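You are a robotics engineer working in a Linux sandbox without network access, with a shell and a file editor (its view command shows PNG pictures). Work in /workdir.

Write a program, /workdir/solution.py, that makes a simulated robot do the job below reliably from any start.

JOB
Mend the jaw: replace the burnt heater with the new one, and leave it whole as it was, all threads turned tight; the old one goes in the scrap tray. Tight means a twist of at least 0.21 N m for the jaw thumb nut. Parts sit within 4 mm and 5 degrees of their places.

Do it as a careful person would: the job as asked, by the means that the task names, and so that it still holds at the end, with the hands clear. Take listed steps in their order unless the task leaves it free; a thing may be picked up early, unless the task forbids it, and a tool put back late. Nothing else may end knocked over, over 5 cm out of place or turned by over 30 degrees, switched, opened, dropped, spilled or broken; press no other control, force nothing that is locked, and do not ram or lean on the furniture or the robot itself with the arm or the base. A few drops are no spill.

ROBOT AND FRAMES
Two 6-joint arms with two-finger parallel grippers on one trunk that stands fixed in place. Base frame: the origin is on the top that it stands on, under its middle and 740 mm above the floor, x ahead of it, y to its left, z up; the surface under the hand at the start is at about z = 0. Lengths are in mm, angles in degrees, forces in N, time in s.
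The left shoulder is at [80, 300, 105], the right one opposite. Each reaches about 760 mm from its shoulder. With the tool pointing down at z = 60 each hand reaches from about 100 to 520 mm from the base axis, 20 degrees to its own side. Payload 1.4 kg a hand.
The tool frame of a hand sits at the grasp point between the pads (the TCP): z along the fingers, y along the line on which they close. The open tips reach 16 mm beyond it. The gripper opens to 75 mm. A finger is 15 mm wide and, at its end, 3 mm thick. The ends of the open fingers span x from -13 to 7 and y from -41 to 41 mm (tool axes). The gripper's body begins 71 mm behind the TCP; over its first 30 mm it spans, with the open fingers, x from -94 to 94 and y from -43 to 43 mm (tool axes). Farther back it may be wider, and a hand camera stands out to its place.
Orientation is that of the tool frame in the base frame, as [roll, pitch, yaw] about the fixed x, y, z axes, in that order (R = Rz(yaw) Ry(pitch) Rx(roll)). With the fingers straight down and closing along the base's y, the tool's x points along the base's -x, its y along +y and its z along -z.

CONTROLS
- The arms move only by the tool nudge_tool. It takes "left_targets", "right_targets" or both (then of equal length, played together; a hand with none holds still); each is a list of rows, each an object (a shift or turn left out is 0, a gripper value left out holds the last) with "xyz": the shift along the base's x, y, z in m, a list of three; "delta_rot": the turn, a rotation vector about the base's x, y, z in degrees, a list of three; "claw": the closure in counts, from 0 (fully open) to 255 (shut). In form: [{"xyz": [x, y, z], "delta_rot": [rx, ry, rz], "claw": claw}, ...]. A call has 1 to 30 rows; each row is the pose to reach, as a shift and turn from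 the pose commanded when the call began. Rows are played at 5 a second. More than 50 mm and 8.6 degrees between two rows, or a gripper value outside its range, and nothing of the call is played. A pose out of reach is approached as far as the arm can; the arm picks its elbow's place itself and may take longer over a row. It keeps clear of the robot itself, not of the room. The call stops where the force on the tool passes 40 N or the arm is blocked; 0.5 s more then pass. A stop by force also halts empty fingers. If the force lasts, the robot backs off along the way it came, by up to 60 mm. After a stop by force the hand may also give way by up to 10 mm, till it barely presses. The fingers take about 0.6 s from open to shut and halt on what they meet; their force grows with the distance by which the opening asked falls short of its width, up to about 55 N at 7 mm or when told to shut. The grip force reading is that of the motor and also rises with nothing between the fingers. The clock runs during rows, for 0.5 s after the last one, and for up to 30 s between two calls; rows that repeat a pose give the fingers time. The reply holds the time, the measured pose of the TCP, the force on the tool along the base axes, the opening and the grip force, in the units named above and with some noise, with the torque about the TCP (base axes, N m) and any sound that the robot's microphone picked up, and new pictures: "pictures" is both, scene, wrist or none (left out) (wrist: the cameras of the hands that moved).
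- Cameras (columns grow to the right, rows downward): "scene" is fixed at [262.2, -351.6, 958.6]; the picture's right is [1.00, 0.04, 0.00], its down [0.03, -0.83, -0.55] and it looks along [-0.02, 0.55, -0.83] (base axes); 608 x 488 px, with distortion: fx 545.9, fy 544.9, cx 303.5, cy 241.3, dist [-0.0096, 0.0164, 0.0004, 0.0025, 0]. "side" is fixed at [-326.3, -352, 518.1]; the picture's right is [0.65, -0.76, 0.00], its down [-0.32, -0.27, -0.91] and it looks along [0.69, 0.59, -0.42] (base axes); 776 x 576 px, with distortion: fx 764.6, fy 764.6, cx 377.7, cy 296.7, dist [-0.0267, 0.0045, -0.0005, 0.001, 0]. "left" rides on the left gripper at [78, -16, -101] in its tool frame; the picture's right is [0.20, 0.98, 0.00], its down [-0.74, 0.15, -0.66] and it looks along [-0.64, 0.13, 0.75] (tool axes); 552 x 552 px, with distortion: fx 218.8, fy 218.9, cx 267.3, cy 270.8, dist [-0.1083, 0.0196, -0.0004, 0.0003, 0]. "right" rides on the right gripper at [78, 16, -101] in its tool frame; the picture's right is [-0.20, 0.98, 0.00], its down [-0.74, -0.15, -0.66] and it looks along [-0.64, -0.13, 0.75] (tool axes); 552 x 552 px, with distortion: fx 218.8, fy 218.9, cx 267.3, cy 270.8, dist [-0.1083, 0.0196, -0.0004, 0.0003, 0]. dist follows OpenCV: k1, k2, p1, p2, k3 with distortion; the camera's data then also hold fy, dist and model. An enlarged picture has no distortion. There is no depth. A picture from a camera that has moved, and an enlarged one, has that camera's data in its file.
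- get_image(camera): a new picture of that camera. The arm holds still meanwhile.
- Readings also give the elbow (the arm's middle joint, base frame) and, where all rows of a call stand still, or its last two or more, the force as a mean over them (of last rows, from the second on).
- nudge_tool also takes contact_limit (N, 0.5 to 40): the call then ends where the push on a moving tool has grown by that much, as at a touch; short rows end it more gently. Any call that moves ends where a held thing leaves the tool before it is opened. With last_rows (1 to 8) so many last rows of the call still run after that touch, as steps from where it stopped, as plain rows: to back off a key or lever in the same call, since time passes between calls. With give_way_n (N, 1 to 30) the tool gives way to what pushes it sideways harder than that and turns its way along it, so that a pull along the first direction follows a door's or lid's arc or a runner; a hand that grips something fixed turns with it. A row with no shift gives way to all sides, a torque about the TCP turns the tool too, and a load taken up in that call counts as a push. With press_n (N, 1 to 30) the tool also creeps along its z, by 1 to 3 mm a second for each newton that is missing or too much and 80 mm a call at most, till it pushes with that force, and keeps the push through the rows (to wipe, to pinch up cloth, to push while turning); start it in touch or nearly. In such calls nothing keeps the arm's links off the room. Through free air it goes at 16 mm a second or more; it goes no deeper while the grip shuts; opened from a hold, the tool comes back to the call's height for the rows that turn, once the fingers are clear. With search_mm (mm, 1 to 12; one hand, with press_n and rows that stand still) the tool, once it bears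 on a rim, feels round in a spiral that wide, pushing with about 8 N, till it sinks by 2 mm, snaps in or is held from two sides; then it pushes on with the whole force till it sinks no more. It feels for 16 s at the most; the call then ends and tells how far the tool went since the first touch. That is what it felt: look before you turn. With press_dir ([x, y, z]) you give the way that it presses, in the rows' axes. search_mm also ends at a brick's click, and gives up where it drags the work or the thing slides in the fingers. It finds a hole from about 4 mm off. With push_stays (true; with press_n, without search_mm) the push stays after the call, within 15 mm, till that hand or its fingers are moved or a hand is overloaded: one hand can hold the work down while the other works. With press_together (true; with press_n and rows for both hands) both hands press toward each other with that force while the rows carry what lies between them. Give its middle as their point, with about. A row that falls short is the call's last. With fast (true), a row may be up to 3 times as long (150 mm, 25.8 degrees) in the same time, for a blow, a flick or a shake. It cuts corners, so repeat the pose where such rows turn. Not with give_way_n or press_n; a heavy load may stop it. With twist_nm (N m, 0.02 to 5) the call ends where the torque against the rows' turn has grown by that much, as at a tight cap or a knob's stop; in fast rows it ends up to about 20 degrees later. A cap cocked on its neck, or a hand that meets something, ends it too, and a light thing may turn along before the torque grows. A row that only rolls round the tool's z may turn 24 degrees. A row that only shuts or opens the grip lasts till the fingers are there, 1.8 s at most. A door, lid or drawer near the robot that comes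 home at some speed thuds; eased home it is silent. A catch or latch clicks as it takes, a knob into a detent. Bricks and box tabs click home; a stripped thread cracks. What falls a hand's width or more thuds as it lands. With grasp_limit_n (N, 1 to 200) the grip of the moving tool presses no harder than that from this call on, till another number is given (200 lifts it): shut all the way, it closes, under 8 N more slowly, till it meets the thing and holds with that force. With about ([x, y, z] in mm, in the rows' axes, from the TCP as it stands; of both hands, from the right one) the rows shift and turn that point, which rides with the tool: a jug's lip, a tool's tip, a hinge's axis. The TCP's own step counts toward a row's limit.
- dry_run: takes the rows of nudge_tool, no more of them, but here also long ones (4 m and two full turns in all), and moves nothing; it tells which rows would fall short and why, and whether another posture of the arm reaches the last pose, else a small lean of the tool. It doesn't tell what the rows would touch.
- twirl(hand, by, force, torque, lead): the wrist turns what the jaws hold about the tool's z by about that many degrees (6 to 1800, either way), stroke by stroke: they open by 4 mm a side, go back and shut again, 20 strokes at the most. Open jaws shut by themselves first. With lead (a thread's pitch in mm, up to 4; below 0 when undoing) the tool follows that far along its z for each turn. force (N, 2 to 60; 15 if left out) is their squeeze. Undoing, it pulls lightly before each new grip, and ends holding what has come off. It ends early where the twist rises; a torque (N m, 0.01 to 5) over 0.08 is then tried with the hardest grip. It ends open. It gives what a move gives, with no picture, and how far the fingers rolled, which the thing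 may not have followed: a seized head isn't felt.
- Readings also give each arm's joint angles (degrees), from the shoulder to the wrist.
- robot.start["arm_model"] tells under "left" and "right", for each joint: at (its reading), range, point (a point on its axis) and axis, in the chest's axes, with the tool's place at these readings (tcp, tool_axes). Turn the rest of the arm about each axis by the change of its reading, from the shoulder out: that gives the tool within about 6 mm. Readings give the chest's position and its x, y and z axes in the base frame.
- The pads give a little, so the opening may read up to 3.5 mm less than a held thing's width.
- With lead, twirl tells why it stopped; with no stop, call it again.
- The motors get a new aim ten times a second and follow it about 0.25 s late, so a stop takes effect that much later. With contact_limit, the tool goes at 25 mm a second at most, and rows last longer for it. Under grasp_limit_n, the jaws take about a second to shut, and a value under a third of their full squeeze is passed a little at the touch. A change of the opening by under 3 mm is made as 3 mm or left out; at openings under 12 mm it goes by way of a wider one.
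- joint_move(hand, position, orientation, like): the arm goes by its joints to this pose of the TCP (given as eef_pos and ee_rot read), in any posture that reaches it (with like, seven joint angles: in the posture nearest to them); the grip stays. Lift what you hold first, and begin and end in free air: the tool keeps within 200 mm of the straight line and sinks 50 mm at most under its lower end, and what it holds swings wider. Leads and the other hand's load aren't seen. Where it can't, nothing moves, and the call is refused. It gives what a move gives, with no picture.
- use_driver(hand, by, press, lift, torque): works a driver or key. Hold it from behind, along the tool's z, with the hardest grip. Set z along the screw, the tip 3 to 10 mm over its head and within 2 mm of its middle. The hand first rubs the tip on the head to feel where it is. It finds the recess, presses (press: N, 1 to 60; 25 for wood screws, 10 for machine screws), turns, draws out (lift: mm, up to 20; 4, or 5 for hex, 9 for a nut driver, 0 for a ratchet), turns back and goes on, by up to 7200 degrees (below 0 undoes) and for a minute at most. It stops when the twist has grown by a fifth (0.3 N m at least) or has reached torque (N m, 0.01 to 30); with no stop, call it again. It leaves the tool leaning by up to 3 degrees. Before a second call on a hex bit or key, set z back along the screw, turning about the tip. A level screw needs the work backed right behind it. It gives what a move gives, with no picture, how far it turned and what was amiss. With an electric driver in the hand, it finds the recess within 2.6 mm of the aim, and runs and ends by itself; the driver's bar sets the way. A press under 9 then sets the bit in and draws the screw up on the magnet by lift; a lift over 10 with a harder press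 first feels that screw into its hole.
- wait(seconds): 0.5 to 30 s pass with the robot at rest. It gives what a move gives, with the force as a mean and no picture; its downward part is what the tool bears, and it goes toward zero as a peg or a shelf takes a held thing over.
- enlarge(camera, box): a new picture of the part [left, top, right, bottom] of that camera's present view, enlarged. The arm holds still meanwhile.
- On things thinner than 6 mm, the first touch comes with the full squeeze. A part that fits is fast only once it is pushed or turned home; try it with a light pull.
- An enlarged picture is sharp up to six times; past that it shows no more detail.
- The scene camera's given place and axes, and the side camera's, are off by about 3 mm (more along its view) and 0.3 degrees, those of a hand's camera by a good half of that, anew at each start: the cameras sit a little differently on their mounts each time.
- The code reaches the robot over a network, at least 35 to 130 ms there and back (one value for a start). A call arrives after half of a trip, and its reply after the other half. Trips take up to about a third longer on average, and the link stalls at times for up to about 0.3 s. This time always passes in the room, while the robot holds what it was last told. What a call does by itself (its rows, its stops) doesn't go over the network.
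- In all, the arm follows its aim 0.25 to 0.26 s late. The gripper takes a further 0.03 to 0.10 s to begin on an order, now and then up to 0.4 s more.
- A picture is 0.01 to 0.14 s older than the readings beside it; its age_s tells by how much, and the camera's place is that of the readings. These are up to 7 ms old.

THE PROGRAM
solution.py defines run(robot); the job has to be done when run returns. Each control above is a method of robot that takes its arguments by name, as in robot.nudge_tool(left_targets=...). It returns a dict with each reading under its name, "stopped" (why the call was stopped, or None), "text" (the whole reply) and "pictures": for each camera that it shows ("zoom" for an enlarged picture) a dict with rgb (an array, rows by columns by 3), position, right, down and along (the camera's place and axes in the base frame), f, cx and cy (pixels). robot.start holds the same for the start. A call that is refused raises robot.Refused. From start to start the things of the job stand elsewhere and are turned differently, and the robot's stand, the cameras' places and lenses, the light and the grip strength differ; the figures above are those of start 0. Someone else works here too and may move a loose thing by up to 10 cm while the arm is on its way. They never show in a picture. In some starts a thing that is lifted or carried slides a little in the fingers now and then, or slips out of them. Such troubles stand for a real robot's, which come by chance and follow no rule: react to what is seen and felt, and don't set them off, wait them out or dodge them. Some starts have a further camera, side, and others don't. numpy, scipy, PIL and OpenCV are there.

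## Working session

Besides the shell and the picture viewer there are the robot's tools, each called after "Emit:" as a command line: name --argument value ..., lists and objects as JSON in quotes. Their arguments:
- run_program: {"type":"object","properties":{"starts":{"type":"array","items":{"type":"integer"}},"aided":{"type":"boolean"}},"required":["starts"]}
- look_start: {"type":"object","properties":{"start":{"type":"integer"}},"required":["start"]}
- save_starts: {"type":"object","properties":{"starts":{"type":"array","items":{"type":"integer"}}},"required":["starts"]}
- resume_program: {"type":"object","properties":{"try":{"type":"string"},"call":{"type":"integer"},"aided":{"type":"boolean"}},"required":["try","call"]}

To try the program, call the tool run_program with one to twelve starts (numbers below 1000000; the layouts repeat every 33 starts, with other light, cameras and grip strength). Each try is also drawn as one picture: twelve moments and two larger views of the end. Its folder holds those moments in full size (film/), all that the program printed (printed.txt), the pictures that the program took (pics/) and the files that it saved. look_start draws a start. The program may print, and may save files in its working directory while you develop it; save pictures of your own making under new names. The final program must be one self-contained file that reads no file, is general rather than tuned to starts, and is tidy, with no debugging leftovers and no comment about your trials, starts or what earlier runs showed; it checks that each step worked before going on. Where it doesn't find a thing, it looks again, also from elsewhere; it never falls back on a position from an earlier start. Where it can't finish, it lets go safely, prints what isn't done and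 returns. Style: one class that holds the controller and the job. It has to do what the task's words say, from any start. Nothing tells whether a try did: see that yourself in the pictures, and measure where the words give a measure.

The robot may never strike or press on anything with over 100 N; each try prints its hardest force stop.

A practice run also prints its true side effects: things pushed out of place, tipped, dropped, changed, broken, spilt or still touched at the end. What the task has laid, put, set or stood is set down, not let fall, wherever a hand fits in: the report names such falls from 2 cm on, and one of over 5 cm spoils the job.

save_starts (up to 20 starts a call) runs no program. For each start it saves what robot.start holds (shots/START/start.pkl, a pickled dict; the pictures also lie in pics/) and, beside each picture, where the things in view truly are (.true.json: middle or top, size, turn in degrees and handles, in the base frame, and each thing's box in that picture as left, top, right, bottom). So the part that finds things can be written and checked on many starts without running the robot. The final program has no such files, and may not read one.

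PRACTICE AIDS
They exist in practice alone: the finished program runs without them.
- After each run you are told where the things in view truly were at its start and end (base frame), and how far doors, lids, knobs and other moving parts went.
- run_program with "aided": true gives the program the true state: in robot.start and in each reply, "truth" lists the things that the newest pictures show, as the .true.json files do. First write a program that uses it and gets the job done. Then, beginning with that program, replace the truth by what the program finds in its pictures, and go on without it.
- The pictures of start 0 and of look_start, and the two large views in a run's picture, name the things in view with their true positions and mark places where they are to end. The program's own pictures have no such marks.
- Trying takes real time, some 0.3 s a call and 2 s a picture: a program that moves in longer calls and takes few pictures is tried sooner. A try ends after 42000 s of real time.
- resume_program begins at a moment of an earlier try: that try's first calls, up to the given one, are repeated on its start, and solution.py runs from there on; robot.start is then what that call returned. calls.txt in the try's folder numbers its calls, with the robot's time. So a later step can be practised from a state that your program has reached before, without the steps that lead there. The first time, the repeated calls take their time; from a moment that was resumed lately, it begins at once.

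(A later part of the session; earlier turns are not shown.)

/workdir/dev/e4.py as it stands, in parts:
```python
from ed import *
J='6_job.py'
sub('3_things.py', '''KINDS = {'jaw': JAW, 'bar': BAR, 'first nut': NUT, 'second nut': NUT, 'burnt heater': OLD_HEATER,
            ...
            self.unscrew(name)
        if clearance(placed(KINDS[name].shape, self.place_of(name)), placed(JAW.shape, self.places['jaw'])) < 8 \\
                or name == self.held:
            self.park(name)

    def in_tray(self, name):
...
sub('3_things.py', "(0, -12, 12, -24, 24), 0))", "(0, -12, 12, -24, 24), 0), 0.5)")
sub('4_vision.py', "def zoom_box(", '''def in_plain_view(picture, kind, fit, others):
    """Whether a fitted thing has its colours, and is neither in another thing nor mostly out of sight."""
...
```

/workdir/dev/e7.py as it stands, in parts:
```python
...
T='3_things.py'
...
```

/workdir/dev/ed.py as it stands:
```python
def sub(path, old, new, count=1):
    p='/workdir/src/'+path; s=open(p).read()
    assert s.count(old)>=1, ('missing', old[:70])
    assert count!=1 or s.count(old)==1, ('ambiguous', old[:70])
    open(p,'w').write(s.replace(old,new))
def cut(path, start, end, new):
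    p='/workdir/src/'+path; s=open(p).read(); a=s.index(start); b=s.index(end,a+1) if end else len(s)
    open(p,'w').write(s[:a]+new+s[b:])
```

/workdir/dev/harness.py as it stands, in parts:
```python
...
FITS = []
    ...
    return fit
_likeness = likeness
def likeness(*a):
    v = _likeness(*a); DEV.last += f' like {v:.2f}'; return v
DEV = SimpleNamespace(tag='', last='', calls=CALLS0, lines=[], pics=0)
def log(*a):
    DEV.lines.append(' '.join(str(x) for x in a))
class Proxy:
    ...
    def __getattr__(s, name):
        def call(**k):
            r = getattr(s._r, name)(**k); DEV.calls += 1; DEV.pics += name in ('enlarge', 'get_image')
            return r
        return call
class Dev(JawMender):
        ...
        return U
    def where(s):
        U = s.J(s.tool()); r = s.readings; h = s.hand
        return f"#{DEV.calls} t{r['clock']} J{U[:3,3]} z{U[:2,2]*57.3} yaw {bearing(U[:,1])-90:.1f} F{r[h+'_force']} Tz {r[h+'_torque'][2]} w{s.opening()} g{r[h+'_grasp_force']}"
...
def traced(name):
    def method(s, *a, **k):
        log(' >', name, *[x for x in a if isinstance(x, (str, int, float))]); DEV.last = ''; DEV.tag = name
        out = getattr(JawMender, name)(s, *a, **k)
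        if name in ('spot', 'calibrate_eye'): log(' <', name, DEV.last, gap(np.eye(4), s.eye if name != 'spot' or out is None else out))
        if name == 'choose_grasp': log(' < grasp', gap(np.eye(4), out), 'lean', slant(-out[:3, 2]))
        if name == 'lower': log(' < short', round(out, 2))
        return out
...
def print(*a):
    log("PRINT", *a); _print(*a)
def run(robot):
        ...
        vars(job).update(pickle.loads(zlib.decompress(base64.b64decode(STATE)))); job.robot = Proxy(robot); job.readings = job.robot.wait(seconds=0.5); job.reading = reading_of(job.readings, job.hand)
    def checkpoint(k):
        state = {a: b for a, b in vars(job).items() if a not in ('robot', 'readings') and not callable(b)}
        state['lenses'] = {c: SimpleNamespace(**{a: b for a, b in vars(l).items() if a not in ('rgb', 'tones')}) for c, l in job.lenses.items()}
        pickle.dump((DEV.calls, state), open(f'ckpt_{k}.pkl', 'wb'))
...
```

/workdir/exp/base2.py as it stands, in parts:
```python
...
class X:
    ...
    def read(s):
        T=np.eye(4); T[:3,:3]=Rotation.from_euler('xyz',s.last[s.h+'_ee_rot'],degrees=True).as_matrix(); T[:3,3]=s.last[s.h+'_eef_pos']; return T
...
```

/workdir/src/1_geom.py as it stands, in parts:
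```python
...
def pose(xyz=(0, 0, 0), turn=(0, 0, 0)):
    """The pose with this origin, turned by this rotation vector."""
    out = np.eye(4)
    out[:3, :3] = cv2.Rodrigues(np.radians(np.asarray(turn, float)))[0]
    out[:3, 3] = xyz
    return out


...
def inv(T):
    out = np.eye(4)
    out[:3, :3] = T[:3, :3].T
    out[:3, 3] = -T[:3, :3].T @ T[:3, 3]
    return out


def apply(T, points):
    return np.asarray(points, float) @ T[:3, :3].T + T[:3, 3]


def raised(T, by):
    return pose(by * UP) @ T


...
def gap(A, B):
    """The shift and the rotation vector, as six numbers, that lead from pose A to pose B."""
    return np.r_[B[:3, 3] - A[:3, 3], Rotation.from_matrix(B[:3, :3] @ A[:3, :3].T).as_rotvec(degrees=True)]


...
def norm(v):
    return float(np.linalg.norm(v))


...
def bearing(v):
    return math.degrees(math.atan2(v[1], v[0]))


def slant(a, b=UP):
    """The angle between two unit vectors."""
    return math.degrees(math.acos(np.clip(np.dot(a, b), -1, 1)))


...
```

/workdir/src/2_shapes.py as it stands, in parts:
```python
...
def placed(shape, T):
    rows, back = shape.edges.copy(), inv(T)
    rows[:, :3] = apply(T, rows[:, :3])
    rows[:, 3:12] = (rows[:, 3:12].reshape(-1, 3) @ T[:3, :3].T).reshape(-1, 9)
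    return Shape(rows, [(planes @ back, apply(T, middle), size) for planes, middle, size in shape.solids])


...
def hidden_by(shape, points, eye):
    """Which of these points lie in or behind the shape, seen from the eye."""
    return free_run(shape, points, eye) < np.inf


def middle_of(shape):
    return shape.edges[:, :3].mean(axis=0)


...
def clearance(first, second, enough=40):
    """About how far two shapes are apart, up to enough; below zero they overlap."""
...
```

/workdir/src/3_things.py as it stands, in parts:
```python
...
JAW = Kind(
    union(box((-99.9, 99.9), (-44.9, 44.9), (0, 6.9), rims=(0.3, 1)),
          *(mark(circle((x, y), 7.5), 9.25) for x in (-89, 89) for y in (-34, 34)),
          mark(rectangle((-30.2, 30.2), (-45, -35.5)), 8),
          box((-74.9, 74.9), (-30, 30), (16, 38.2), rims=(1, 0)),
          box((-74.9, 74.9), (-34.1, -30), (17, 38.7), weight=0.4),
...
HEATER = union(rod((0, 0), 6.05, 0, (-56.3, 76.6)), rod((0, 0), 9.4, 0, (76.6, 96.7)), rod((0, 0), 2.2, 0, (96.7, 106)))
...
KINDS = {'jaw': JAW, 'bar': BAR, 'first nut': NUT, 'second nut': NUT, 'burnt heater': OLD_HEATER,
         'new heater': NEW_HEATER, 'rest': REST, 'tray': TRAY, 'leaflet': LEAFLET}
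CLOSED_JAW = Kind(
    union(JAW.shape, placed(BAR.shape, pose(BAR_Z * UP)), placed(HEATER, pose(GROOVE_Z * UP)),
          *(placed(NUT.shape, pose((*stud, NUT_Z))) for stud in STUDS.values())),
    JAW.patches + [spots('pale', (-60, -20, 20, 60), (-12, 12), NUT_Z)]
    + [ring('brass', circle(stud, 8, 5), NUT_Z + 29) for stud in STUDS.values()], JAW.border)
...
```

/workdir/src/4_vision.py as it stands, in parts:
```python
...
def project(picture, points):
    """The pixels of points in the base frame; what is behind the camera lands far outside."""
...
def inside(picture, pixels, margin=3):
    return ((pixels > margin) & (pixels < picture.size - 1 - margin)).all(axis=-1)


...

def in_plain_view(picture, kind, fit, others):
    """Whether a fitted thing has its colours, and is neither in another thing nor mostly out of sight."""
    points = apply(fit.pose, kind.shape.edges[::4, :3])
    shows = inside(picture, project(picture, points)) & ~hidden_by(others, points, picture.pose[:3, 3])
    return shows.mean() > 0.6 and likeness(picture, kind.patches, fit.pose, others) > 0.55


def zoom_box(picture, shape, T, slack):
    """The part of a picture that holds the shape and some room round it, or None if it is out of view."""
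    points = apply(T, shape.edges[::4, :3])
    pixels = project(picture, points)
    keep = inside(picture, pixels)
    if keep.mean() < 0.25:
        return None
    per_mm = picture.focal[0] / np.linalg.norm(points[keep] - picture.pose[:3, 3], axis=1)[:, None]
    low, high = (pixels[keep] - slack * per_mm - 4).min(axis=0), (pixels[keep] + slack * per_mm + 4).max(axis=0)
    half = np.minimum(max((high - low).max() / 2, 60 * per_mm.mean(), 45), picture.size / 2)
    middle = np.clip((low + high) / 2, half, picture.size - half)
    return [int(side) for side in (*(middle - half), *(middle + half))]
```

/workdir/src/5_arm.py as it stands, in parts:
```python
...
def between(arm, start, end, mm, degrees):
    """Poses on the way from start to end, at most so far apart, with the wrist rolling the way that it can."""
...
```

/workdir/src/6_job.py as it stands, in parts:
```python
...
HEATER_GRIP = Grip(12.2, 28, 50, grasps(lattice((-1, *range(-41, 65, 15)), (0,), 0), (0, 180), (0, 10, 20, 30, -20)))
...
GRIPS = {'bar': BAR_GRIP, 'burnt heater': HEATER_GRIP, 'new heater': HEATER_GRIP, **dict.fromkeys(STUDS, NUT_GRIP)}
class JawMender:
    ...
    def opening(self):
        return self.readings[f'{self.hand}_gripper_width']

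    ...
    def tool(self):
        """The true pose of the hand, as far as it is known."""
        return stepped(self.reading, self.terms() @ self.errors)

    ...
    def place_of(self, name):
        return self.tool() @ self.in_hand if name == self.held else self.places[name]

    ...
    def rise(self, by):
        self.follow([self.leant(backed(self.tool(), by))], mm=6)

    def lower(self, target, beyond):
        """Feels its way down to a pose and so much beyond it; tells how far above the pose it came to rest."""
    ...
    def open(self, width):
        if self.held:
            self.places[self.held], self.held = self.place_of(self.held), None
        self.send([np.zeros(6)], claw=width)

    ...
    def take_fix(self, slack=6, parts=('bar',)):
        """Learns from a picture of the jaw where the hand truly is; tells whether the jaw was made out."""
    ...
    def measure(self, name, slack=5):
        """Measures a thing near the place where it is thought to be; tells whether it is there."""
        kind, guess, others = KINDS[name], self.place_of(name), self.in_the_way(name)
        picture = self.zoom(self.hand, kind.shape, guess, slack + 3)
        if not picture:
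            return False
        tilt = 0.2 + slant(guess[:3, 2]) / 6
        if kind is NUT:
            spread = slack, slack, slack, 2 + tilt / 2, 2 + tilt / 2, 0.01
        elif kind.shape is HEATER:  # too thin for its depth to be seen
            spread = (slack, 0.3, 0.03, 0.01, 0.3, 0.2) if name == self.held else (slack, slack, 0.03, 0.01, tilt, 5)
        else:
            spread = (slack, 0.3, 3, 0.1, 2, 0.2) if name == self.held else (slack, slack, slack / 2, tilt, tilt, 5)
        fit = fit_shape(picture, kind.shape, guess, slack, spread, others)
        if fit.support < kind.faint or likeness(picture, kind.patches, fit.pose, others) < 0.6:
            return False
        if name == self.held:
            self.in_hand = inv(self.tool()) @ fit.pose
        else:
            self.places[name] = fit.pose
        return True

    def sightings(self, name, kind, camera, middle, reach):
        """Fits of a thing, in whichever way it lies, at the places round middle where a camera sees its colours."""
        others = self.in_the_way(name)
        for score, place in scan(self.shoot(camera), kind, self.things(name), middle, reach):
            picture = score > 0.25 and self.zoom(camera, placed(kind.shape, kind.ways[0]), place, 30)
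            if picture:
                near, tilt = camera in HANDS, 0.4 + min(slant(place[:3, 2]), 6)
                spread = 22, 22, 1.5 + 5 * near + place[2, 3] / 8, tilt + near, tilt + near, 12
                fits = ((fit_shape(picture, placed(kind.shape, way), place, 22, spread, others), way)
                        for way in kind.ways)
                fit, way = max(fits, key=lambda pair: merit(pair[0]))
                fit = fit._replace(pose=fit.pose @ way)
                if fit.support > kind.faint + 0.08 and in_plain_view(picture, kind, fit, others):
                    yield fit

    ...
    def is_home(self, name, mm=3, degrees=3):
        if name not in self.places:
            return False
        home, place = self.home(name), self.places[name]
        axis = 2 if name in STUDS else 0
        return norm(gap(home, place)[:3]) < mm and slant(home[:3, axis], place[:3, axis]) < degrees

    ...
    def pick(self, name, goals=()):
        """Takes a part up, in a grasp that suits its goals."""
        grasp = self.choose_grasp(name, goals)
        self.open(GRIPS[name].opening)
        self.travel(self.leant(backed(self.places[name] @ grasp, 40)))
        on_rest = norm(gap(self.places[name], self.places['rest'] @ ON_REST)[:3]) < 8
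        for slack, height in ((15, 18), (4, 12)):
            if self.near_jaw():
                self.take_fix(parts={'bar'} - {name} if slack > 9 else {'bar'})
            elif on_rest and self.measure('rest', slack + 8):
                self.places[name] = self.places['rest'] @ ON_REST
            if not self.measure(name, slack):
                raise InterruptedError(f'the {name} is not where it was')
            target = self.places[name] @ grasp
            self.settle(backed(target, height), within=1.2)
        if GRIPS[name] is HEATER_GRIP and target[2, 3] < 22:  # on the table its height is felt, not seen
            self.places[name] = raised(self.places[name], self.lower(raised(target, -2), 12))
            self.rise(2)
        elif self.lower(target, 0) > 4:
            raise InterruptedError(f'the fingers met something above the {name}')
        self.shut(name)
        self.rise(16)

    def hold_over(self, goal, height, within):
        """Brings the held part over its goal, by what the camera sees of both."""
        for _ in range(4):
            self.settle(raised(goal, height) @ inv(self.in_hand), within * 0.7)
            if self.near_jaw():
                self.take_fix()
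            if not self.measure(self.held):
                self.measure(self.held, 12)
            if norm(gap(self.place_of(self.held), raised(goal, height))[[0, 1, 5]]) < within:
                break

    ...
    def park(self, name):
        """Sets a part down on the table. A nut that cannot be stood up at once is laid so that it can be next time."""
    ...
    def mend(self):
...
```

```bash
cd /workdir/dev && cat > e5.py <<'EOF'
from ed import *
J='6_job.py'
sub(J, "self.take_fix(parts={'bar'} - {name} if slack > 9 else {'bar'})", "self.take_fix()")
sub(J, '''        if GRIPS[name] is HEATER_GRIP and target[2, 3] < 22:  # on the table its height is felt, not seen
            self.places[name] = raised(self.places[name], self.lower(raised(target, -2), 12))
''', '''        if KINDS[name].shape is HEATER and not on_rest and not self.is_home(name):  # its height has to be felt
            self.places[name] = raised(self.places[name], self.lower(raised(target, -2), 12))
''')
sub(J, '''        if clearance(placed(KINDS[name].shape, self.place_of(name)), placed(JAW.shape, self.places['jaw'])) < 8 \\
                or name == self.held:
            self.park(name)
''', '''        part, jaw = placed(KINDS[name].shape, self.place_of(name)), placed(CLOSED_JAW.shape, self.places['jaw'])
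        if name == self.held or clearance(part, jaw) < 8:
            self.park(name)
''')
cut('4_vision.py', "def in_plain_view(", "def zoom_box(", '''def convincing(picture, kind, fit, others, share):
    """Whether a fitted thing has its edges and colours in the picture, and this share of it is in sight."""
    points = apply(fit.pose, kind.shape.edges[::4, :3])
    shows = inside(picture, project(picture, points)) & ~hidden_by(others, points, picture.pose[:3, 3])
    return fit.support > kind.faint and shows.mean() > share and likeness(picture, kind.patches, fit.pose, others) > 0.6


''')
sub(J, "        if fit.support < kind.faint or likeness(picture, kind.patches, fit.pose, others) < 0.6:\n", "        if not convincing(picture, kind, fit, others, 0.15):\n")
sub(J, "if fit.support > kind.faint + 0.08 and in_plain_view(picture, kind, fit, others):", "if fit.support > kind.faint + 0.07 and convincing(picture, kind, fit, others, 0.4):")
EOF
python3 e5.py && python3 - <<'EOF'
p='/workdir/dev/harness.py'; s=open(p).read()
s=s.replace('''_likeness = likeness
def likeness(*a):
    v = _likeness(*a); DEV.last += f' like {v:.2f}'; return v
''','''_convincing = convincing
def convincing(picture, kind, fit, others, share):
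    points = apply(fit.pose, kind.shape.edges[::4, :3])
    shows = inside(picture, project(picture, points)) & ~hidden_by(others, points, picture.pose[:3, 3])
    v = _convincing(picture, kind, fit, others, share)
    DEV.last += f' like {likeness(picture, kind.patches, fit.pose, others):.2f} shows {shows.mean():.2f}'
    if share > 0.3: log('     cand', v, f'fit {len(FITS)-1} sup {fit.support:.2f} len {fit.length:.0f} like {likeness(picture, kind.patches, fit.pose, others):.2f} shows {shows.mean():.2f}', DEV.job.tell(fit.pose, kind))
    return v
_scan = scan
def scan(picture, kind, *a, **k):
    t = time.time()
    for score, place in _scan(picture, kind, *a, **k):
        log(f'    scan {score:.2f}', DEV.job.tell(place @ kind.ways[0], kind), f'fit# {len(FITS)} {time.time()-t:.1f}s'); yield score, place
''')
s=s.replace("lines=[], pics=0)","lines=[], pics=0, countdown=None, drop=lambda job: False, truth=None, rng=np.random.default_rng(0))")
s=s.replace('''            r = getattr(s._r, name)(**k); DEV.calls += 1; DEV.pics += name in ('enlarge', 'get_image')
''','''            if name == 'nudge_tool' and DEV.countdown is not None:
                key = DEV.job.hand + '_targets'; rows = k[key]
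                if DEV.countdown < len(rows):
                    rows = rows[:DEV.countdown + 2]; rows[DEV.countdown]['claw'] = round(255 * (1 - (DEV.job.opening() + 12) / 75)); DEV.countdown = None
                    s._r.nudge_tool(**{key: rows}); s._r.wait(seconds=1); DEV.calls += 2
                    k = {key: [{'claw': 255}]}
                else: DEV.countdown -= len(rows)
            r = getattr(s._r, name)(**k); DEV.calls += 1; DEV.pics += name in ('enlarge', 'get_image')
            if name == 'get_image':
                log('   picture', k['camera'], DEV.calls)
                if r.get('truth') and 'jaw' in DEV.job.places:
                    things = r['truth']['things'] if isinstance(r['truth'], dict) else r['truth']
                    try: log('    TRUTH', *[f"{t['name'][-9:]} {apply(inv(DEV.job.places['jaw']), t['centre']).round()} y{wrap(t['yaw'] - bearing(DEV.job.places['jaw'][:, 0])):.0f} t{t['tilt']};" for t in things if 'centre' in t and t['name'] != 'leaflet'])
                    except Exception: log('    TRUTH', str(things)[:600])
''')
s=s.replace('''    def where(s):''','''    def tell(s, T, kind):
        U = s.J(T); return f"J{apply(U, middle_of(kind.shape)).round()} yaw {bearing(U[:,0]):.0f} slant {slant(U[:3,2]):.0f}"
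    def follow(s, waypoints, mm=30, **o):
        if s.held and mm == 8 and norm(gap(s.tool(), waypoints[-1])[:2]) > 50 and DEV.drop(s):
            w = [s.tool(), *waypoints]; n = sum(len(between(s.arm, *ends, mm, 7.5)) for ends in zip(w, w[1:]))
            DEV.countdown = int(DEV.rng.integers(0, n - 1)); log('INJECT', s.held, DEV.countdown, 'of', n)
        if mm in (8, 30) and len(waypoints) > 2: log('    way z', np.array([T[2, 3] for T in waypoints]).round().astype(int))
        return super().follow(waypoints, mm, **o)
    def where(s):''')
s=s.replace('''        if name in ('spot', 'calibrate_eye'): log(' <', name, DEV.last, gap(np.eye(4), s.eye if name != 'spot' or out is None else out))
''','''        if name == 'calibrate_eye': log(' <', name, DEV.last, gap(np.eye(4), s.eye))
        if name == 'find' and out: log(' < found', s.tell(s.places[a[0]], a[1]))
        if name == 'best_of': log(' < goal', s.tell(out, KINDS[s.held]))
''')
s=s.replace('''        log(' >', name,''','''        t0 = time.time(); log(' >', name,''')
s=s.replace("'lean', slant(-out[:3, 2]))","'lean', slant(-out[:3, 2]), f'{time.time()-t0:.1f}s')")
s=s.replace("    def checkpoint(k):","    DEV.job = job\n    def checkpoint(k):")
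open(p,'w').write(s)
EOF
cat > s_drop.py <<'EOF'
def script(job, checkpoint):
    DEV.rng = np.random.default_rng(zlib.crc32(str(job.robot.start['left_force']).encode()) + 1)
    k = [0]; fresh = [True]
    def drop(job):
        now, fresh[0] = fresh[0], False
        return now
    DEV.drop = drop
    def wrap(name):
        inner = getattr(job, name)
        def call(*a):
            n = k[0]; k[0] += 1
            if FIRST <= n <= LAST:
                log('==', n, name, *[getattr(x, '__name__', x) for x in a]); fresh[0] = True
                try: inner(*a)
                except RuntimeError as e:
                    print('FAILED step', n, e); DEV.countdown = None
                    if n in (0, 3): raise
                    job.open(42); job.rise(30)
                checkpoint(n + 1)
        setattr(job, name, call)
    for name in ('survey', 'persist', 'withdraw'): wrap(name)
    job.mend()
    print('all done')
EOF
cd .. && ./mk all - 0 4
```

```text
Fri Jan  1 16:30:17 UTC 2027
```

```bash
cd /workdir && ./mk drop
```

```text
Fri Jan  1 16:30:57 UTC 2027
```

Emit:
run_program --starts '[0,5,11]' --aided true

```text
start 0: the program ran to its end; ended at 1219 s after 1000 calls; force stops 0; side effects: none; picture: runs/024_start0/film.png
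truly, at the start (base frame, mm): new heater middle [172.0, 45.0, 26.0], turned -45.0 degrees; clamp bar middle [357.0, 209.0, 65.0], turned -135.0 degrees; jaw thumb nut middle [375.0, 255.0, 79.0], turned -135.0 degrees; jaw thumb nut middle [339.0, 163.0, 79.0], turned -135.0 degrees; burnt heater middle [339.0, 190.0, 50.0], turned -34.0 degrees; scrap tray top [541.0, 407.0, 4.0], turned -133.0 degrees; scrap tray middle [541.0, 407.0, 18.0], turned -133.0 degrees; leaflet middle [502.0, -30.0, 133.0], turned -119.0 degrees
truly, at the end (base frame, mm): new heater middle [415.0, 359.0, 8.0], turned -40.0 degrees; clamp bar middle [253.0, 344.0, 16.0], turned -85.0 degrees; jaw thumb nut middle [339.0, 163.0, 79.0], turned -58.0 degrees; jaw thumb nut middle [220.0, 140.0, 18.0], turned 110.0 degrees; burnt heater middle [525.0, 385.0, 24.0], turned 180.0 degrees; scrap tray top [541.0, 406.0, 4.0], turned -133.0 degrees; scrap tray middle [541.0, 406.0, 18.0], turned -133.0 degrees; leaflet middle [502.0, -30.0, 133.0], turned -119.0 degrees
the first nut slipped from the fingers
the second nut slipped from the fingers
the bar slipped from the fingers
the burnt heater slipped from the fingers
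the new heater slipped from the fingers
the new heater did not go down
the new heater did not go down
the new heater did not go down
the new heater did not go down
the new heater did not go down
the new heater did not go down
the new heater did not go down
the new heater did not go down
the new heater did not go down
FAILED step 5 too many mishaps with the new heater
the fingers missed the bar
the fingers missed the bar
the fingers missed the bar
the fingers missed the bar
the fingers missed the bar
the fingers missed the bar
the fingers missed the bar
the fingers missed the bar
the fingers missed the bar
the fingers missed the bar
FAILED step 6 too many mishaps with the bar
the first nut slipped from the fingers
first nut: twist 0.07 N m
first nut: twist 0.44 N m
the second nut is not where it was
FAILED step 8 the second nut is lost
FAILED step 9 the bar is not in its place
all done
calls 1000 pics 340 clock 1219.3 real 1223

start 5: the program ran to its end; ended at 1566 s after 1212 calls; force stops 0; side effects: none; picture: runs/024_start5/film.png
truly, at the start (base frame, mm): new heater middle [556.0, -429.0, 26.0], turned 45.0 degrees; clamp bar middle [392.0, -244.0, 65.0], turned -45.0 degrees; jaw thumb nut middle [346.0, -226.0, 79.0], turned -45.0 degrees; jaw thumb nut middle [438.0, -262.0, 79.0], turned -45.0 degrees; burnt heater middle [411.0, -262.0, 50.0], turned 56.0 degrees; scrap tray top [194.0, -60.0, 4.0], turned -43.0 degrees; leaflet middle [446.0, -15.0, 133.0], turned -39.0 degrees; scrap tray middle [194.0, -60.0, 18.0], turned -43.0 degrees
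truly, at the end (base frame, mm): 
the first nut slipped from the fingers
the first nut is not where it was
the first nut is not where it was
the first nut is not where it was
the first nut is not where it was
the first nut is not where it was
the first nut is not where it was
the first nut is not where it was
the first nut is not where it was
the first nut is not where it was
FAILED step 1 too many mishaps with the first nut
the second nut slipped from the fingers
the bar slipped from the fingers
the burnt heater slipped from the fingers
the burnt heater did not go down
the new heater slipped from the fingers
the new heater cannot be put down in this grasp
the new heater is not where it was put
the bar is not where it was
the bar slipped from the fingers
the fingers missed the bar
the fingers missed the bar
the fingers missed the bar
the fingers missed the bar
the fingers missed the bar
the fingers missed the bar
the fingers missed the bar
the fingers missed the bar
FAILED step 6 too many mishaps with the bar
the first nut is not where it was
the first nut lies where the hand cannot take it
the first nut lies where the hand cannot take it
the first nut lies where the hand cannot take it
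the first nut lies where the hand cannot take it
the first nut lies where the hand cannot take it
the first nut lies where the hand cannot take it
the first nut lies where the hand cannot take it
the first nut lies where the hand cannot take it
the first nut lies where the hand cannot take it
FAILED step 7 too many mishaps with the first nut
the second nut lies where the hand cannot take it
the second nut lies where the hand cannot take it
the second nut lies where the hand cannot take it
the second nut lies where the hand cannot take it
the second nut lies where the hand cannot take it
the second nut lies where the hand cannot take it
the second nut lies where the hand cannot take it
the second nut lies where the hand cannot take it
the second nut lies where the hand cannot take it
the second nut lies where the hand cannot take it
FAILED step 8 too many mishaps with the second nut
FAILED step 9 the bar is not in its place
all done
calls 1212 pics 451 clock 1565.7 real 1510

start 11: the program ran to its end; ended at 1607 s after 1307 calls; force stops 0; side effects: none; picture: runs/024_start11/film.png
truly, at the start (base frame, mm): new heater middle [520.0, -323.0, 26.0], turned 45.0 degrees; clamp bar middle [357.0, -138.0, 65.0], turned -45.0 degrees; jaw thumb nut middle [311.0, -120.0, 79.0], turned -45.0 degrees; jaw thumb nut middle [403.0, -156.0, 79.0], turned -45.0 degrees; burnt heater middle [375.0, -156.0, 50.0], turned 56.0 degrees; scrap tray top [159.0, 46.0, 4.0], turned -43.0 degrees; leaflet middle [566.0, 11.0, 133.0], turned -46.0 degrees; scrap tray middle [159.0, 46.0, 18.0], turned -43.0 degrees
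truly, at the end (base frame, mm): new heater middle [375.0, -156.0, 50.0], turned -135.0 degrees; clamp bar middle [357.0, -137.0, 65.0], turned -45.0 degrees; jaw thumb nut middle [311.0, -120.0, 79.0], turned 140.0 degrees; jaw thumb nut middle [403.0, -156.0, 79.0], turned -99.0 degrees; burnt heater middle [163.0, 46.0, 12.0], turned 48.0 degrees; scrap tray top [159.0, 46.0, 4.0], turned -43.0 degrees; scrap tray middle [159.0, 46.0, 18.0], turned -43.0 degrees; leaflet middle [566.0, 11.0, 133.0], turned -46.0 degrees
the first nut slipped from the fingers
the second nut slipped from the fingers
the bar slipped from the fingers
the bar did not go down
the bar did not go down
the bar did not go down
the bar did not go down
the bar did not go down
the burnt heater slipped from the fingers
the new heater slipped from the fingers
the bar slipped from the fingers
the bar slipped from the fingers
the bar slipped from the fingers
the bar is not where it was
the fingers met something above the first nut
the fingers met something above the first nut
the first nut slipped from the fingers
first nut: twist 0.06 N m
first nut: twist 0.02 N m
first nut: twist 0.45 N m
the second nut is not where it was
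the second nut slipped from the fingers
the second nut is not where it was put
second nut: twist 0.53 N m
all done
calls 1307 pics 369 clock 1607.0 real 1549
```

```bash
cd /workdir && cat > dev/brief.sh <<'EOF'
#!/bin/bash
# brief.sh RUN STEP [maxlines] [full]
f=$(ls -d /workdir/runs/$1*|head -1)/trace.txt
awk -v s="$2" '/^== /{on=($2==s)} on' $f | { if [ -z "$4" ]; then awk '/INJECT/{go=1} go' | grep -v "rows \[\|^ > travel\|^ > hold_over\|^ > lower\|  fix True\|^ > choose\|^ > best"; else cat; fi; } | cut -c1-${W:-210} | head -${3:-60}
EOF
chmod +x dev/brief.sh; dev/brief.sh 024_start0 1 14;  dev/brief.sh 024_start0 2 30; dev/brief.sh 024_start0 5 70
```

```text
INJECT first nut 22 of 33
    way z [111 111 111 102 102 102 102 102  95  66  47  47  47  47  47  47]
PRINT the first nut slipped from the fingers
 > recover first nut 1
 > seek first nut 1
  measure first nut False [fit 57 sup 0.01 len 176 d [-0.14 -0.98  0.4   0.09  0.1  -0.  ]] like 0.00 shows 1.00 J [  98.92  -69.94    0.     -0.     -0.   -143.27] 
 > find first nut 320
    way z [159 159 159 159 159 159 159 159 159 159 159 159]
   picture left 151
    TRUTH ew heater [247. -17.  26.] y90 t90; clamp bar [-0. -1. 65.] y-0 t0; thumb nut [-45. -20.  79.] y-0 t0; thumb nut [ 130. -114.   15.] y-103 t180; nt heater [26. -0. 50.] y101 t90; crap tray [-270.  -10
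    scan 1.00 J[ 133. -115.   16.] yaw 135 slant 0 fit# 59 0.3s
     cand True fit 75 sup 0.62 len 228 like 1.00 shows 1.00 J[ 131. -111.    5.] yaw -44 slant 180
    scan 0.64 J[-113.   24.   16.] yaw -63 slant 0 fit# 76 3.8s
     cand False fit 92 sup 0.70 len 35 like 1.00 shows 0.09 J[-129.   39.   16.] yaw -35 slant 73
INJECT second nut 24 of 28
    way z [112 112 112 103 102  72  49  49  49  49  49  49  49]
PRINT the second nut slipped from the fingers
 > recover second nut 1
 > seek second nut 1
  measure second nut False [fit 290 sup 0.18 len 181 d [ -1.9  -10.59   0.74   1.14  -0.25   0.  ]] like 0.60 shows 1.00 J [-118.01 -101.07    0.     -0.     -0.   -122.77] 
 > find second nut 320
    way z [159 159 159 159 159 159 159 159 159 159]
   picture left 292
    TRUTH ew heater [247. -17.  26.] y90 t90; clamp bar [-0. -1. 65.] y-0 t0; thumb nut [-114.  -96.   12.] y136 t72; thumb nut [ 130. -114.   15.] y-103 t180; nt heater [26. -0. 50.] y101 t90; crap tray [-270.
    scan 0.99 J[-112. -101.   16.] yaw -105 slant 0 fit# 292 0.2s
     cand False fit 308 sup 0.58 len 187 like 0.60 shows 1.00 J[-114.  -97.   15.] yaw -140 slant 72
    scan 0.46 J[-129.  -90.   16.] yaw 135 slant 0 fit# 309 3.4s
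     cand False fit 325 sup 0.58 len 189 like 0.60 shows 1.00 J[-115.  -96.   11.] yaw -139 slant 70
    scan 0.46 J[-95. -90.  16.] yaw -99 slant 0 fit# 326 6.8s
     cand True fit 342 sup 0.60 len 183 like 0.70 shows 1.00 J[-115.  -96.   11.] yaw -138 slant 70
    scan 0.43 J[-234. -137.   16.] yaw 171 slant 0 fit# 343 10.0s
     cand False fit 359 sup 0.81 len 24 like 1.00 shows 0.05 J[-261. -136.   15.] yaw 6 slant 73
   picture scene 301
    TRUTH ew heater [247. -17.  26.] y90 t90; clamp bar [-0. -1. 65.] y-0 t0; thumb nut [-114.  -96.   12.] y136 t72; thumb nut [ 130. -114.   15.] y-103 t180; nt heater [26. -0. 50.] y101 t90; crap tray [-270.
    scan 0.93 J[ 139. -105.   17.] yaw 135 slant 0 fit# 360 0.2s
     cand True fit 376 sup 0.60 len 145 like 1.00 shows 0.75 J[ 133. -110.   14.] yaw -45 slant 180
    scan 0.85 J[-109.  -93.   16.] yaw -63 slant 0 fit# 377 3.1s
     cand True fit 393 sup 0.59 len 127 like 0.70 shows 1.00 J[-111.  -93.   12.] yaw -139 slant 73
    scan 0.69 J[-92. -81.  16.] yaw -63 slant 0 fit# 394 6.5s
     cand True fit 410 sup 0.58 len 127 like 0.80 shows 1.00 J[-111.  -93.   12.] yaw -139 slant 73
    scan 0.46 J[ 122. -116.   17.] yaw 45 slant 0 fit# 411 9.7s
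     cand True fit 427 sup 0.62 len 145 like 1.00 shows 0.76 J[ 133. -110.   14.] yaw -136 slant 180
   picture side 306
    TRUTH ew heater [247. -17.  26.] y90 t90; clamp bar [-0. -1. 65.] y-0 t0; thumb nut [-114.  -96.   12.] y136 t72; thumb nut [ 130. -114.   15.] y-103 t180; nt heater [26. -0. 50.] y101 t90; crap tray [-270.
INJECT new heater 27 of 41
    way z [58 58 58 58 58 56 56 74 74 74 74 74 74 74 74 74 79 79 82 82 82]
PRINT the new heater slipped from the fingers
 > recover new heater 1
 > seek new heater 1
  measure new heater False [fit 512 sup 0.22 len 172 d [ 8.55  3.95  0.    0.   -0.    0.64]] like 0.29 shows 0.48 J [66.69 -2.99  7.    0.    0.    0.02] 
 > find new heater 320
    way z [159 159 159 159 159 159 159 159 159]
   picture left 389
    scan 0.95 J[ -27. -147.   35.] yaw -135 slant 0 fit# 514 0.7s
    scan 0.84 J[108.   7.  34.] yaw 9 slant 24 fit# 516 2.5s
     cand True fit 517 sup 0.68 len 269 like 1.00 shows 1.00 J[105.   4.  42.] yaw 11 slant 22
    scan 0.81 J[  14. -134.   42.] yaw -141 slant 18 fit# 518 4.1s
    scan 0.77 J[  -5. -175.   35.] yaw 51 slant 0 fit# 520 5.6s
     cand False fit 521 sup 0.63 len 272 like 0.50 shows 0.83 J[ -29. -172.   40.] yaw -127 slant 1
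   picture scene 398
    scan 0.87 J[  -4. -147.   50.] yaw 39 slant 0 fit# 522 0.7s
    scan 0.83 J[ 105. -339.    7.] yaw 177 slant 0 fit# 524 2.0s
    scan 0.80 J[  62. -364.    7.] yaw 9 slant 0 fit# 526 2.8s
    scan 0.75 J[  81. -400.    7.] yaw 141 slant 0 fit# 528 3.7s
   picture side 403
    scan 0.88 J[ -75. -149.    7.] yaw 45 slant 0 fit# 530 0.7s
     cand False fit 531 sup 0.85 len 24 like 1.00 shows 0.03 J[ -72. -140.    7.] yaw 52 slant 0
    scan 0.83 J[ -27. -147.   35.] yaw 45 slant 0 fit# 532 2.2s
     cand False fit 533 sup 0.50 len 45 like 1.00 shows 0.15 J[ -17. -134.   35.] yaw 52 slant 0
    scan 0.81 J[ 133. -385.   55.] yaw 93 slant 36 fit# 534 3.3s
    scan 0.81 J[100.  -0.  41.] yaw 15 slant 30 fit# 536 4.5s
     cand True fit 537 sup 0.64 len 257 like 1.00 shows 0.98 J[105.   3.  41.] yaw 15 slant 34
 < found J[105.   4.  42.] yaw 11 slant 22
 > fetch new heater
 > pick new heater
 < grasp [  34.   -0.    9. -180.    0.    0.] lean 0.0 0.2s
    way z [159 159 159 159 159 159 159 159 159 159  88]
  measure new heater True [fit 538 sup 0.57 len 259 d [-1.43 -5.94 -2.53 -0.66 -0.05  1.03]] like 1.00 shows 1.00 J [84.17  2.21 49.81 -1.29 21.26 11.44] 
  measure new heater True [fit 539 sup 0.60 len 303 d [-0.69 -1.73  1.27  3.21 -1.95 -0.3 ]] like 0.64 shows 1.00 J [85.89  2.93 51.08 -1.74 24.99 11.03] 
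 < short -10.1
 > park new heater
 < goal J[-142. -105.    7.] yaw -0 slant 0
 > set_down 20
    way z [60 67 70 76 79 81 89 90 92 92 92 92 90 87 74 45 42 54 54 54 35 35 35 35 35 35]
  measure new heater True [fit 540 sup 0.44 len 222 d [ 4.06  4.79  0.03  0.06 -0.06  0.08]] like 1.00 shows 0.76 J [-174.47 -104.76   27.7     0.44   -0.02   -0.07] in hand [-40.79   0.51   7.89]
  measure new heater True [fit 541 sup 0.45 len 233 d [-0.19  0.01  0.02  0.02 -0.02  0.02]] like 0.90 shows 0.76 J [-172.72 -104.59   27.89   -0.22    0.81    0.06] in hand [-40.8    0.65   7.87]
 < short 20.21
PRINT the new heater did not go down
 > recover new heater 2
 > park new heater
 < goal J[-142. -105.    7.] yaw -0 slant 0
 > set_down 20
    way z [35 35 35]
  measure new heater True [fit 542 sup 0.44 len 233 d [-0.01 -0.01 -0.   -0.    0.   -0.02]] like 0.90 shows 0.76 J [-171.52 -104.92   28.18   -0.15    0.21    0.14] in hand [-40.78   0.65   7.86]
 < short 16.87
PRINT the new heater did not go down
 > recover new heater 3
 > park new heater
 < goal J[-142. -105.    7.] yaw -0 slant 0
 > set_down 20
    way z [35 35 35]
  measure new heater True [fit 543 sup 0.46 len 231 d [ 0.12  0.1  -0.01 -0.01  0.01 -0.03]] like 0.90 shows 0.76 J [-168.83 -104.9    25.87    0.21   -0.63    0.29] in hand [-40.78   0.64   7.87]
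 < short 17.47
PRINT the new heater did not go down
 > recover new heater 4
 > park new heater
 < goal J[-142. -105.    7.] yaw -0 slant 0
 > set_down 20
    way z [35 35 35]
  measure new heater True [fit 544 sup 0.46 len 234 d [ 0.01  0.09  0.01  0.01 -0.01 -0.02]] like 0.90 shows 0.77 J [-170.65 -104.94   26.45   -0.06   -0.01    0.18] in hand [-40.78   0.62   7.87]
 < short 17.1
PRINT the new heater did not go down
 > recover new heater 5
 > park new heater
```

View /workdir/runs/024_start0/film.png

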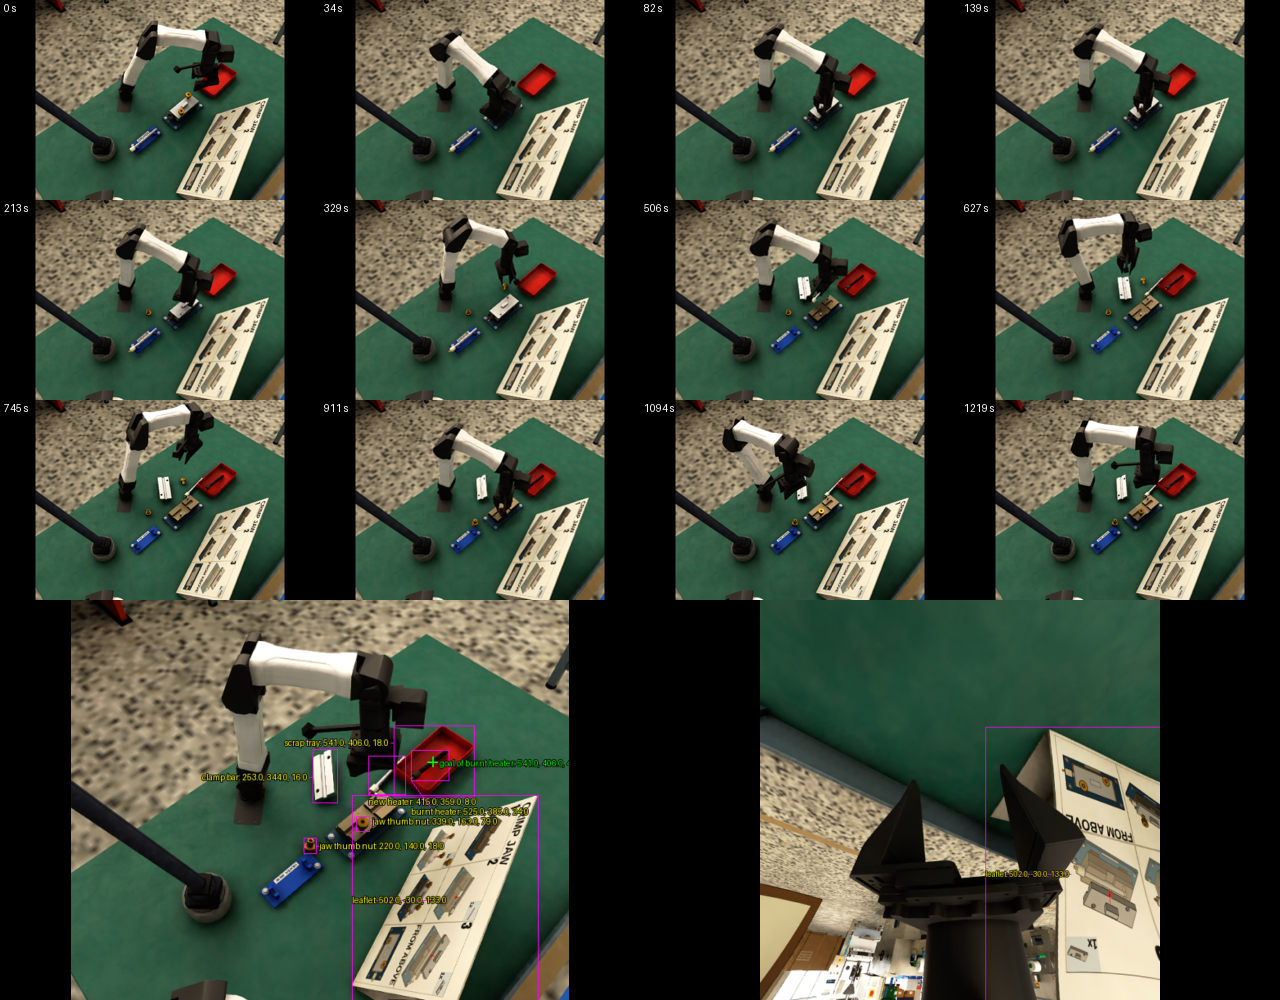

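```bash
cd /workdir && W=330 dev/brief.sh 024_start0 3 22; W=200 dev/brief.sh 024_start0 4 24;  W=200 dev/brief.sh 024_start0 6 22 full; W=200 dev/brief.sh 024_start0 7 75 full | grep -v "rows \["
```

```text
INJECT bar 12 of 34
    way z [113 113 113 113 113 113 113  89  50  50  50  50  50  50]
PRINT the bar slipped from the fingers
 > recover bar 1
 > seek bar 1
  measure bar False [fit 500 sup 0.10 len 255 d [ 2.62 -7.15 -0.66  0.01  0.01  0.45]] like 0.10 shows 0.67 J [  0.02 -59.07   0.     0.     0.    -0.07] 
 > find bar 320
    way z [159 159 159 159 159 159 159]
   picture left 337
    scan 0.95 J[ -32. -164.   11.] yaw -123 slant 0 fit# 502 3.4s
     cand True fit 502 sup 0.82 len 464 like 1.00 shows 1.00 J[ -24. -162.   26.] yaw -127 slant 0
 < found J[ -24. -162.   26.] yaw -127 slant 0
INJECT burnt heater 47 of 51
    way z [76 81 91 97 97 97 88 89 90 97 97 98 98 98 78 78 76 70 70 70 70 70 70 70 70 70]
PRINT the burnt heater slipped from the fingers
 > recover burnt heater 1
 > seek burnt heater 1
  measure burnt heater True [fit 507 sup 0.42 len 246 d [-4.8  -2.88  0.01  0.01 -0.01 -2.01]] like 0.87 shows 0.61 J [-278.09   -8.9     7.01   -0.      0.02    0.11] 
== 6 persist close bar
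 > fetch bar
 > pick bar
 > choose_grasp bar
 < grasp [   1.56   -0.     31.36 -179.32    0.     15.69] lean 10.000000000000012 0.0s
    1 rows [0. 0. 0. 0. 0. 0.] claw 34  -> #478 t573.5 J[-131.19 -104.23   62.54] z[-0.17  0.24] yaw -179.7 F[1.5, 0.2, 0.6] Tz 0.02 w33.7 g0.1
 > travel
    way z [86 86 86 86 86 86 86 86]
    14 rows [-116.34  -37.23   24.34   11.06   -5.12   51.9 ]   -> #479 t576.9 J[ -24.63 -160.09   86.29] z[-5.83 -7.59] yaw -127.8 F[0.9, -0.9, 0.1] Tz -0.03 w33.7 g0.2
  measure bar True [fit 550 sup 0.73 len 373 d [-0.91 -0.04 -1.74  0.32  0.06  0.06]] like 1.00 shows 0.96 J [ -23.76 -162.19   13.21   -0.26    0.3    52.64] 
    2 rows [ -1.54  -0.67 -23.68   0.77   0.1    0.39]   -> #482 t579.1 J[ -21.14 -162.15   63.91] z[-6.11 -8.37] yaw -127.4 F[-0.1, 1.0, 1.0] Tz -0.03 w33.7 g0.0
    1 rows [ 2.16  0.13 -1.38 -0.02 -0.14  0.04]   -> #483 t579.9 J[ -21.8  -160.47   61.2 ] z[-5.94 -8.5 ] yaw -127.4 F[-1.4, 0.4, -0.5] Tz -0.05 w33.7 g0.1
    1 rows [ 0.46  0.83  1.32 -0.01 -0.34  0.  ]   -> #484 t580.6 J[ -23.61 -160.57   62.43] z[-6.31 -8.43] yaw -127.0 F[0.8, 0.9, 1.2] Tz 0.0 w33.7 g0.0
  measure bar True [fit 551 sup 0.70 len 386 d [-0.03  0.61 -0.2   0.32  0.16  0.11]] like 1.00 shows 0.90 J [ -24.16 -162.65   13.01   -0.53    0.56   52.74] 
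    1 rows [-0.5   0.09 -6.06  0.09  0.19 -0.21]   -> #487 t582.7 J[ -23.95 -161.22   57.53] z[-6.32 -8.44] yaw -127.0 F[-0.5, -0.3, 0.0] Tz -0.03 w33.7 g0.0
    1 rows [-0.4  -0.72 -1.16  0.09  0.19 -0.21]   -> #488 t583.5 J[ -22.15 -160.79   55.18] z[-6.31 -8.71] yaw -127.6 F[-0.2, -0.3, -0.5] Tz 0.0 w33.7 g0.0
    1 rows [ 0.5   0.78  1.14 -0.09 -0.11  0.32]   -> #489 t584.2 J[ -23.62 -160.66   55.9 ] z[-6.34 -8.68] yaw -127.3 F[-0.2, 0.2, 0.5] Tz -0.01 w33.7 g0.1
 > lower 0
    6 rows [ -0.56  -0.1  -11.6   -0.1   -0.01   0.04]  {'contact_limit': 6} -> #490 t586.0 J[ -22.85 -161.54   45.12] z[-6.18 -8.81] yaw -127.2 F[-0.1, 0.9, -0.9] Tz 0.0 w33.7 g0.1
 < short 0.77
    1 rows [0. 0. 0. 0. 0. 0.] claw 0 {'grasp_limit_n': 50} -> #491 t587.0 J[ -22.84 -161.55   45.14] z[-6.32 -8.68] yaw -127.2 F[0.8, 0.4, 0.3] Tz -0.01 w0.0 g41.9
PRINT the fingers missed the bar
== 7 persist screw_on first nut
 > fetch first nut
 > pick first nut
 > choose_grasp first nut
 < grasp [  0.     5.29  13.72  28.19 -28.19  86.76] lean 144.0 0.1s
 > travel
    way z [ 75  75  75  75  75  75  85  88  94 102 105 110 115 120 125 125 125  75  75  47]
  measure first nut True [fit 593 sup 0.57 len 217 d [-2.05  1.34 11.07 -2.96  0.05 -0.01]] like 1.00 shows 0.60 J [ 131.41 -113.16   31.52 -163.91   66.67   -1.84] 
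  measure first nut True [fit 594 sup 0.63 len 216 d [-0.15  2.01  0.53  1.01 -0.26  0.02]] like 1.00 shows 0.66 J [ 130.08 -114.68   32.05 -164.68   66.97   -0.86] 
 > lower 0
 < short -0.0
 > park first nut
 > best_of
 < goal J[-150. -180.   17.] yaw -108 slant 108
 > set_down 20
 > travel
INJECT first nut 31 of 81
    way z [ 56  56  63 169 180 186 188 188 188 188 188 187 185 180 162 147 116  67  63  58  51  41  32  42  42  42]
PRINT the first nut slipped from the fingers
 > recover first nut 1
 > seek first nut 1
  measure first nut False  J [  26.19 -141.3     0.      0.      0.    -64.62] 
 > find first nut 320
 > travel
    way z [213 213 213 213 213 213 213 213 159]
  fix True [fit 595 sup 0.70 len 730 d [ 0.67  0.41  2.06 -0.17 -0.36 -0.3 ]] change [-0.05 -1.29 -1.08  0.11  0.38  0.25]
   picture left 688
    TRUTH ew heater [-147.  -65.    8.] y95 t89; clamp bar [ -23. -170.   16.] y50 t146; thumb nut [-135. -129.   12.] y143 t72; thumb nut [145. -50.  18.] y-115 t161; nt heater [-243.   -5.   24.] y-
    scan 0.90 J[145. -51.  16.] yaw -27 slant 0 fit# 596 0.3s
    scan 0.52 J[-118. -138.   16.] yaw -105 slant 0 fit# 613 3.3s
    scan 0.51 J[137. -71.  16.] yaw 153 slant 0 fit# 630 6.6s
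    scan 0.48 J[-134.   83.   37.] yaw -81 slant 0 fit# 647 9.9s
     cand False fit 663 sup 0.87 len 15 like 1.00 shows 0.05 J[-129.   83.   36.] yaw -84 slant 0
   picture scene 697
    TRUTH ew heater [-147.  -65.    8.] y95 t89; clamp bar [ -23. -170.   16.] y50 t146; thumb nut [-135. -129.   12.] y143 t72; thumb nut [145. -50.  18.] y-115 t161; nt heater [-243.   -5.   24.] y-
    scan 0.87 J[154. -43.  16.] yaw -135 slant 0 fit# 664 0.4s
    scan 0.84 J[-107. -110.   44.] yaw -63 slant 0 fit# 681 2.7s
     cand True fit 697 sup 0.53 len 117 like 1.00 shows 0.91 J[-115. -114.   37.] yaw -123 slant 73
    scan 0.84 J[-129. -126.   16.] yaw 45 slant 0 fit# 698 5.6s
     cand True fit 714 sup 0.63 len 85 like 1.00 shows 0.76 J[-131. -126.   12.] yaw -123 slant 73
    scan 0.67 J[-90. -98.  47.] yaw 117 slant 0 fit# 715 8.4s
     cand True fit 731 sup 0.51 len 123 like 1.00 shows 0.96 J[-114. -113.   40.] yaw -122 slant 73
   picture side 702
    TRUTH ew heater [-147.  -65.    8.] y95 t89; clamp bar [ -23. -170.   16.] y50 t146; thumb nut [-135. -129.   12.] y143 t72; thumb nut [145. -50.  18.] y-115 t161; nt heater [-243.   -5.   24.] y-
    scan 0.83 J[171. -54.  16.] yaw 153 slant 0 fit# 732 0.2s
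    scan 0.75 J[-110. -129.   16.] yaw 9 slant 0 fit# 749 2.9s
    scan 0.72 J[140. -51.  16.] yaw -15 slant 0 fit# 766 4.6s
    scan 0.68 J[-129. -138.   16.] yaw -81 slant 0 fit# 783 7.3s
 < found J[-131. -126.   12.] yaw -123 slant 73
 > fetch first nut
 > pick first nut
 > choose_grasp first nut
 < grasp [ -5.29   0.    28.28   0.   144.     0.  ] lean 36.000000000000014 0.0s
 > travel
    way z [157 157 157 157 157 157 157 157 157 157 157 157 157  61]
```

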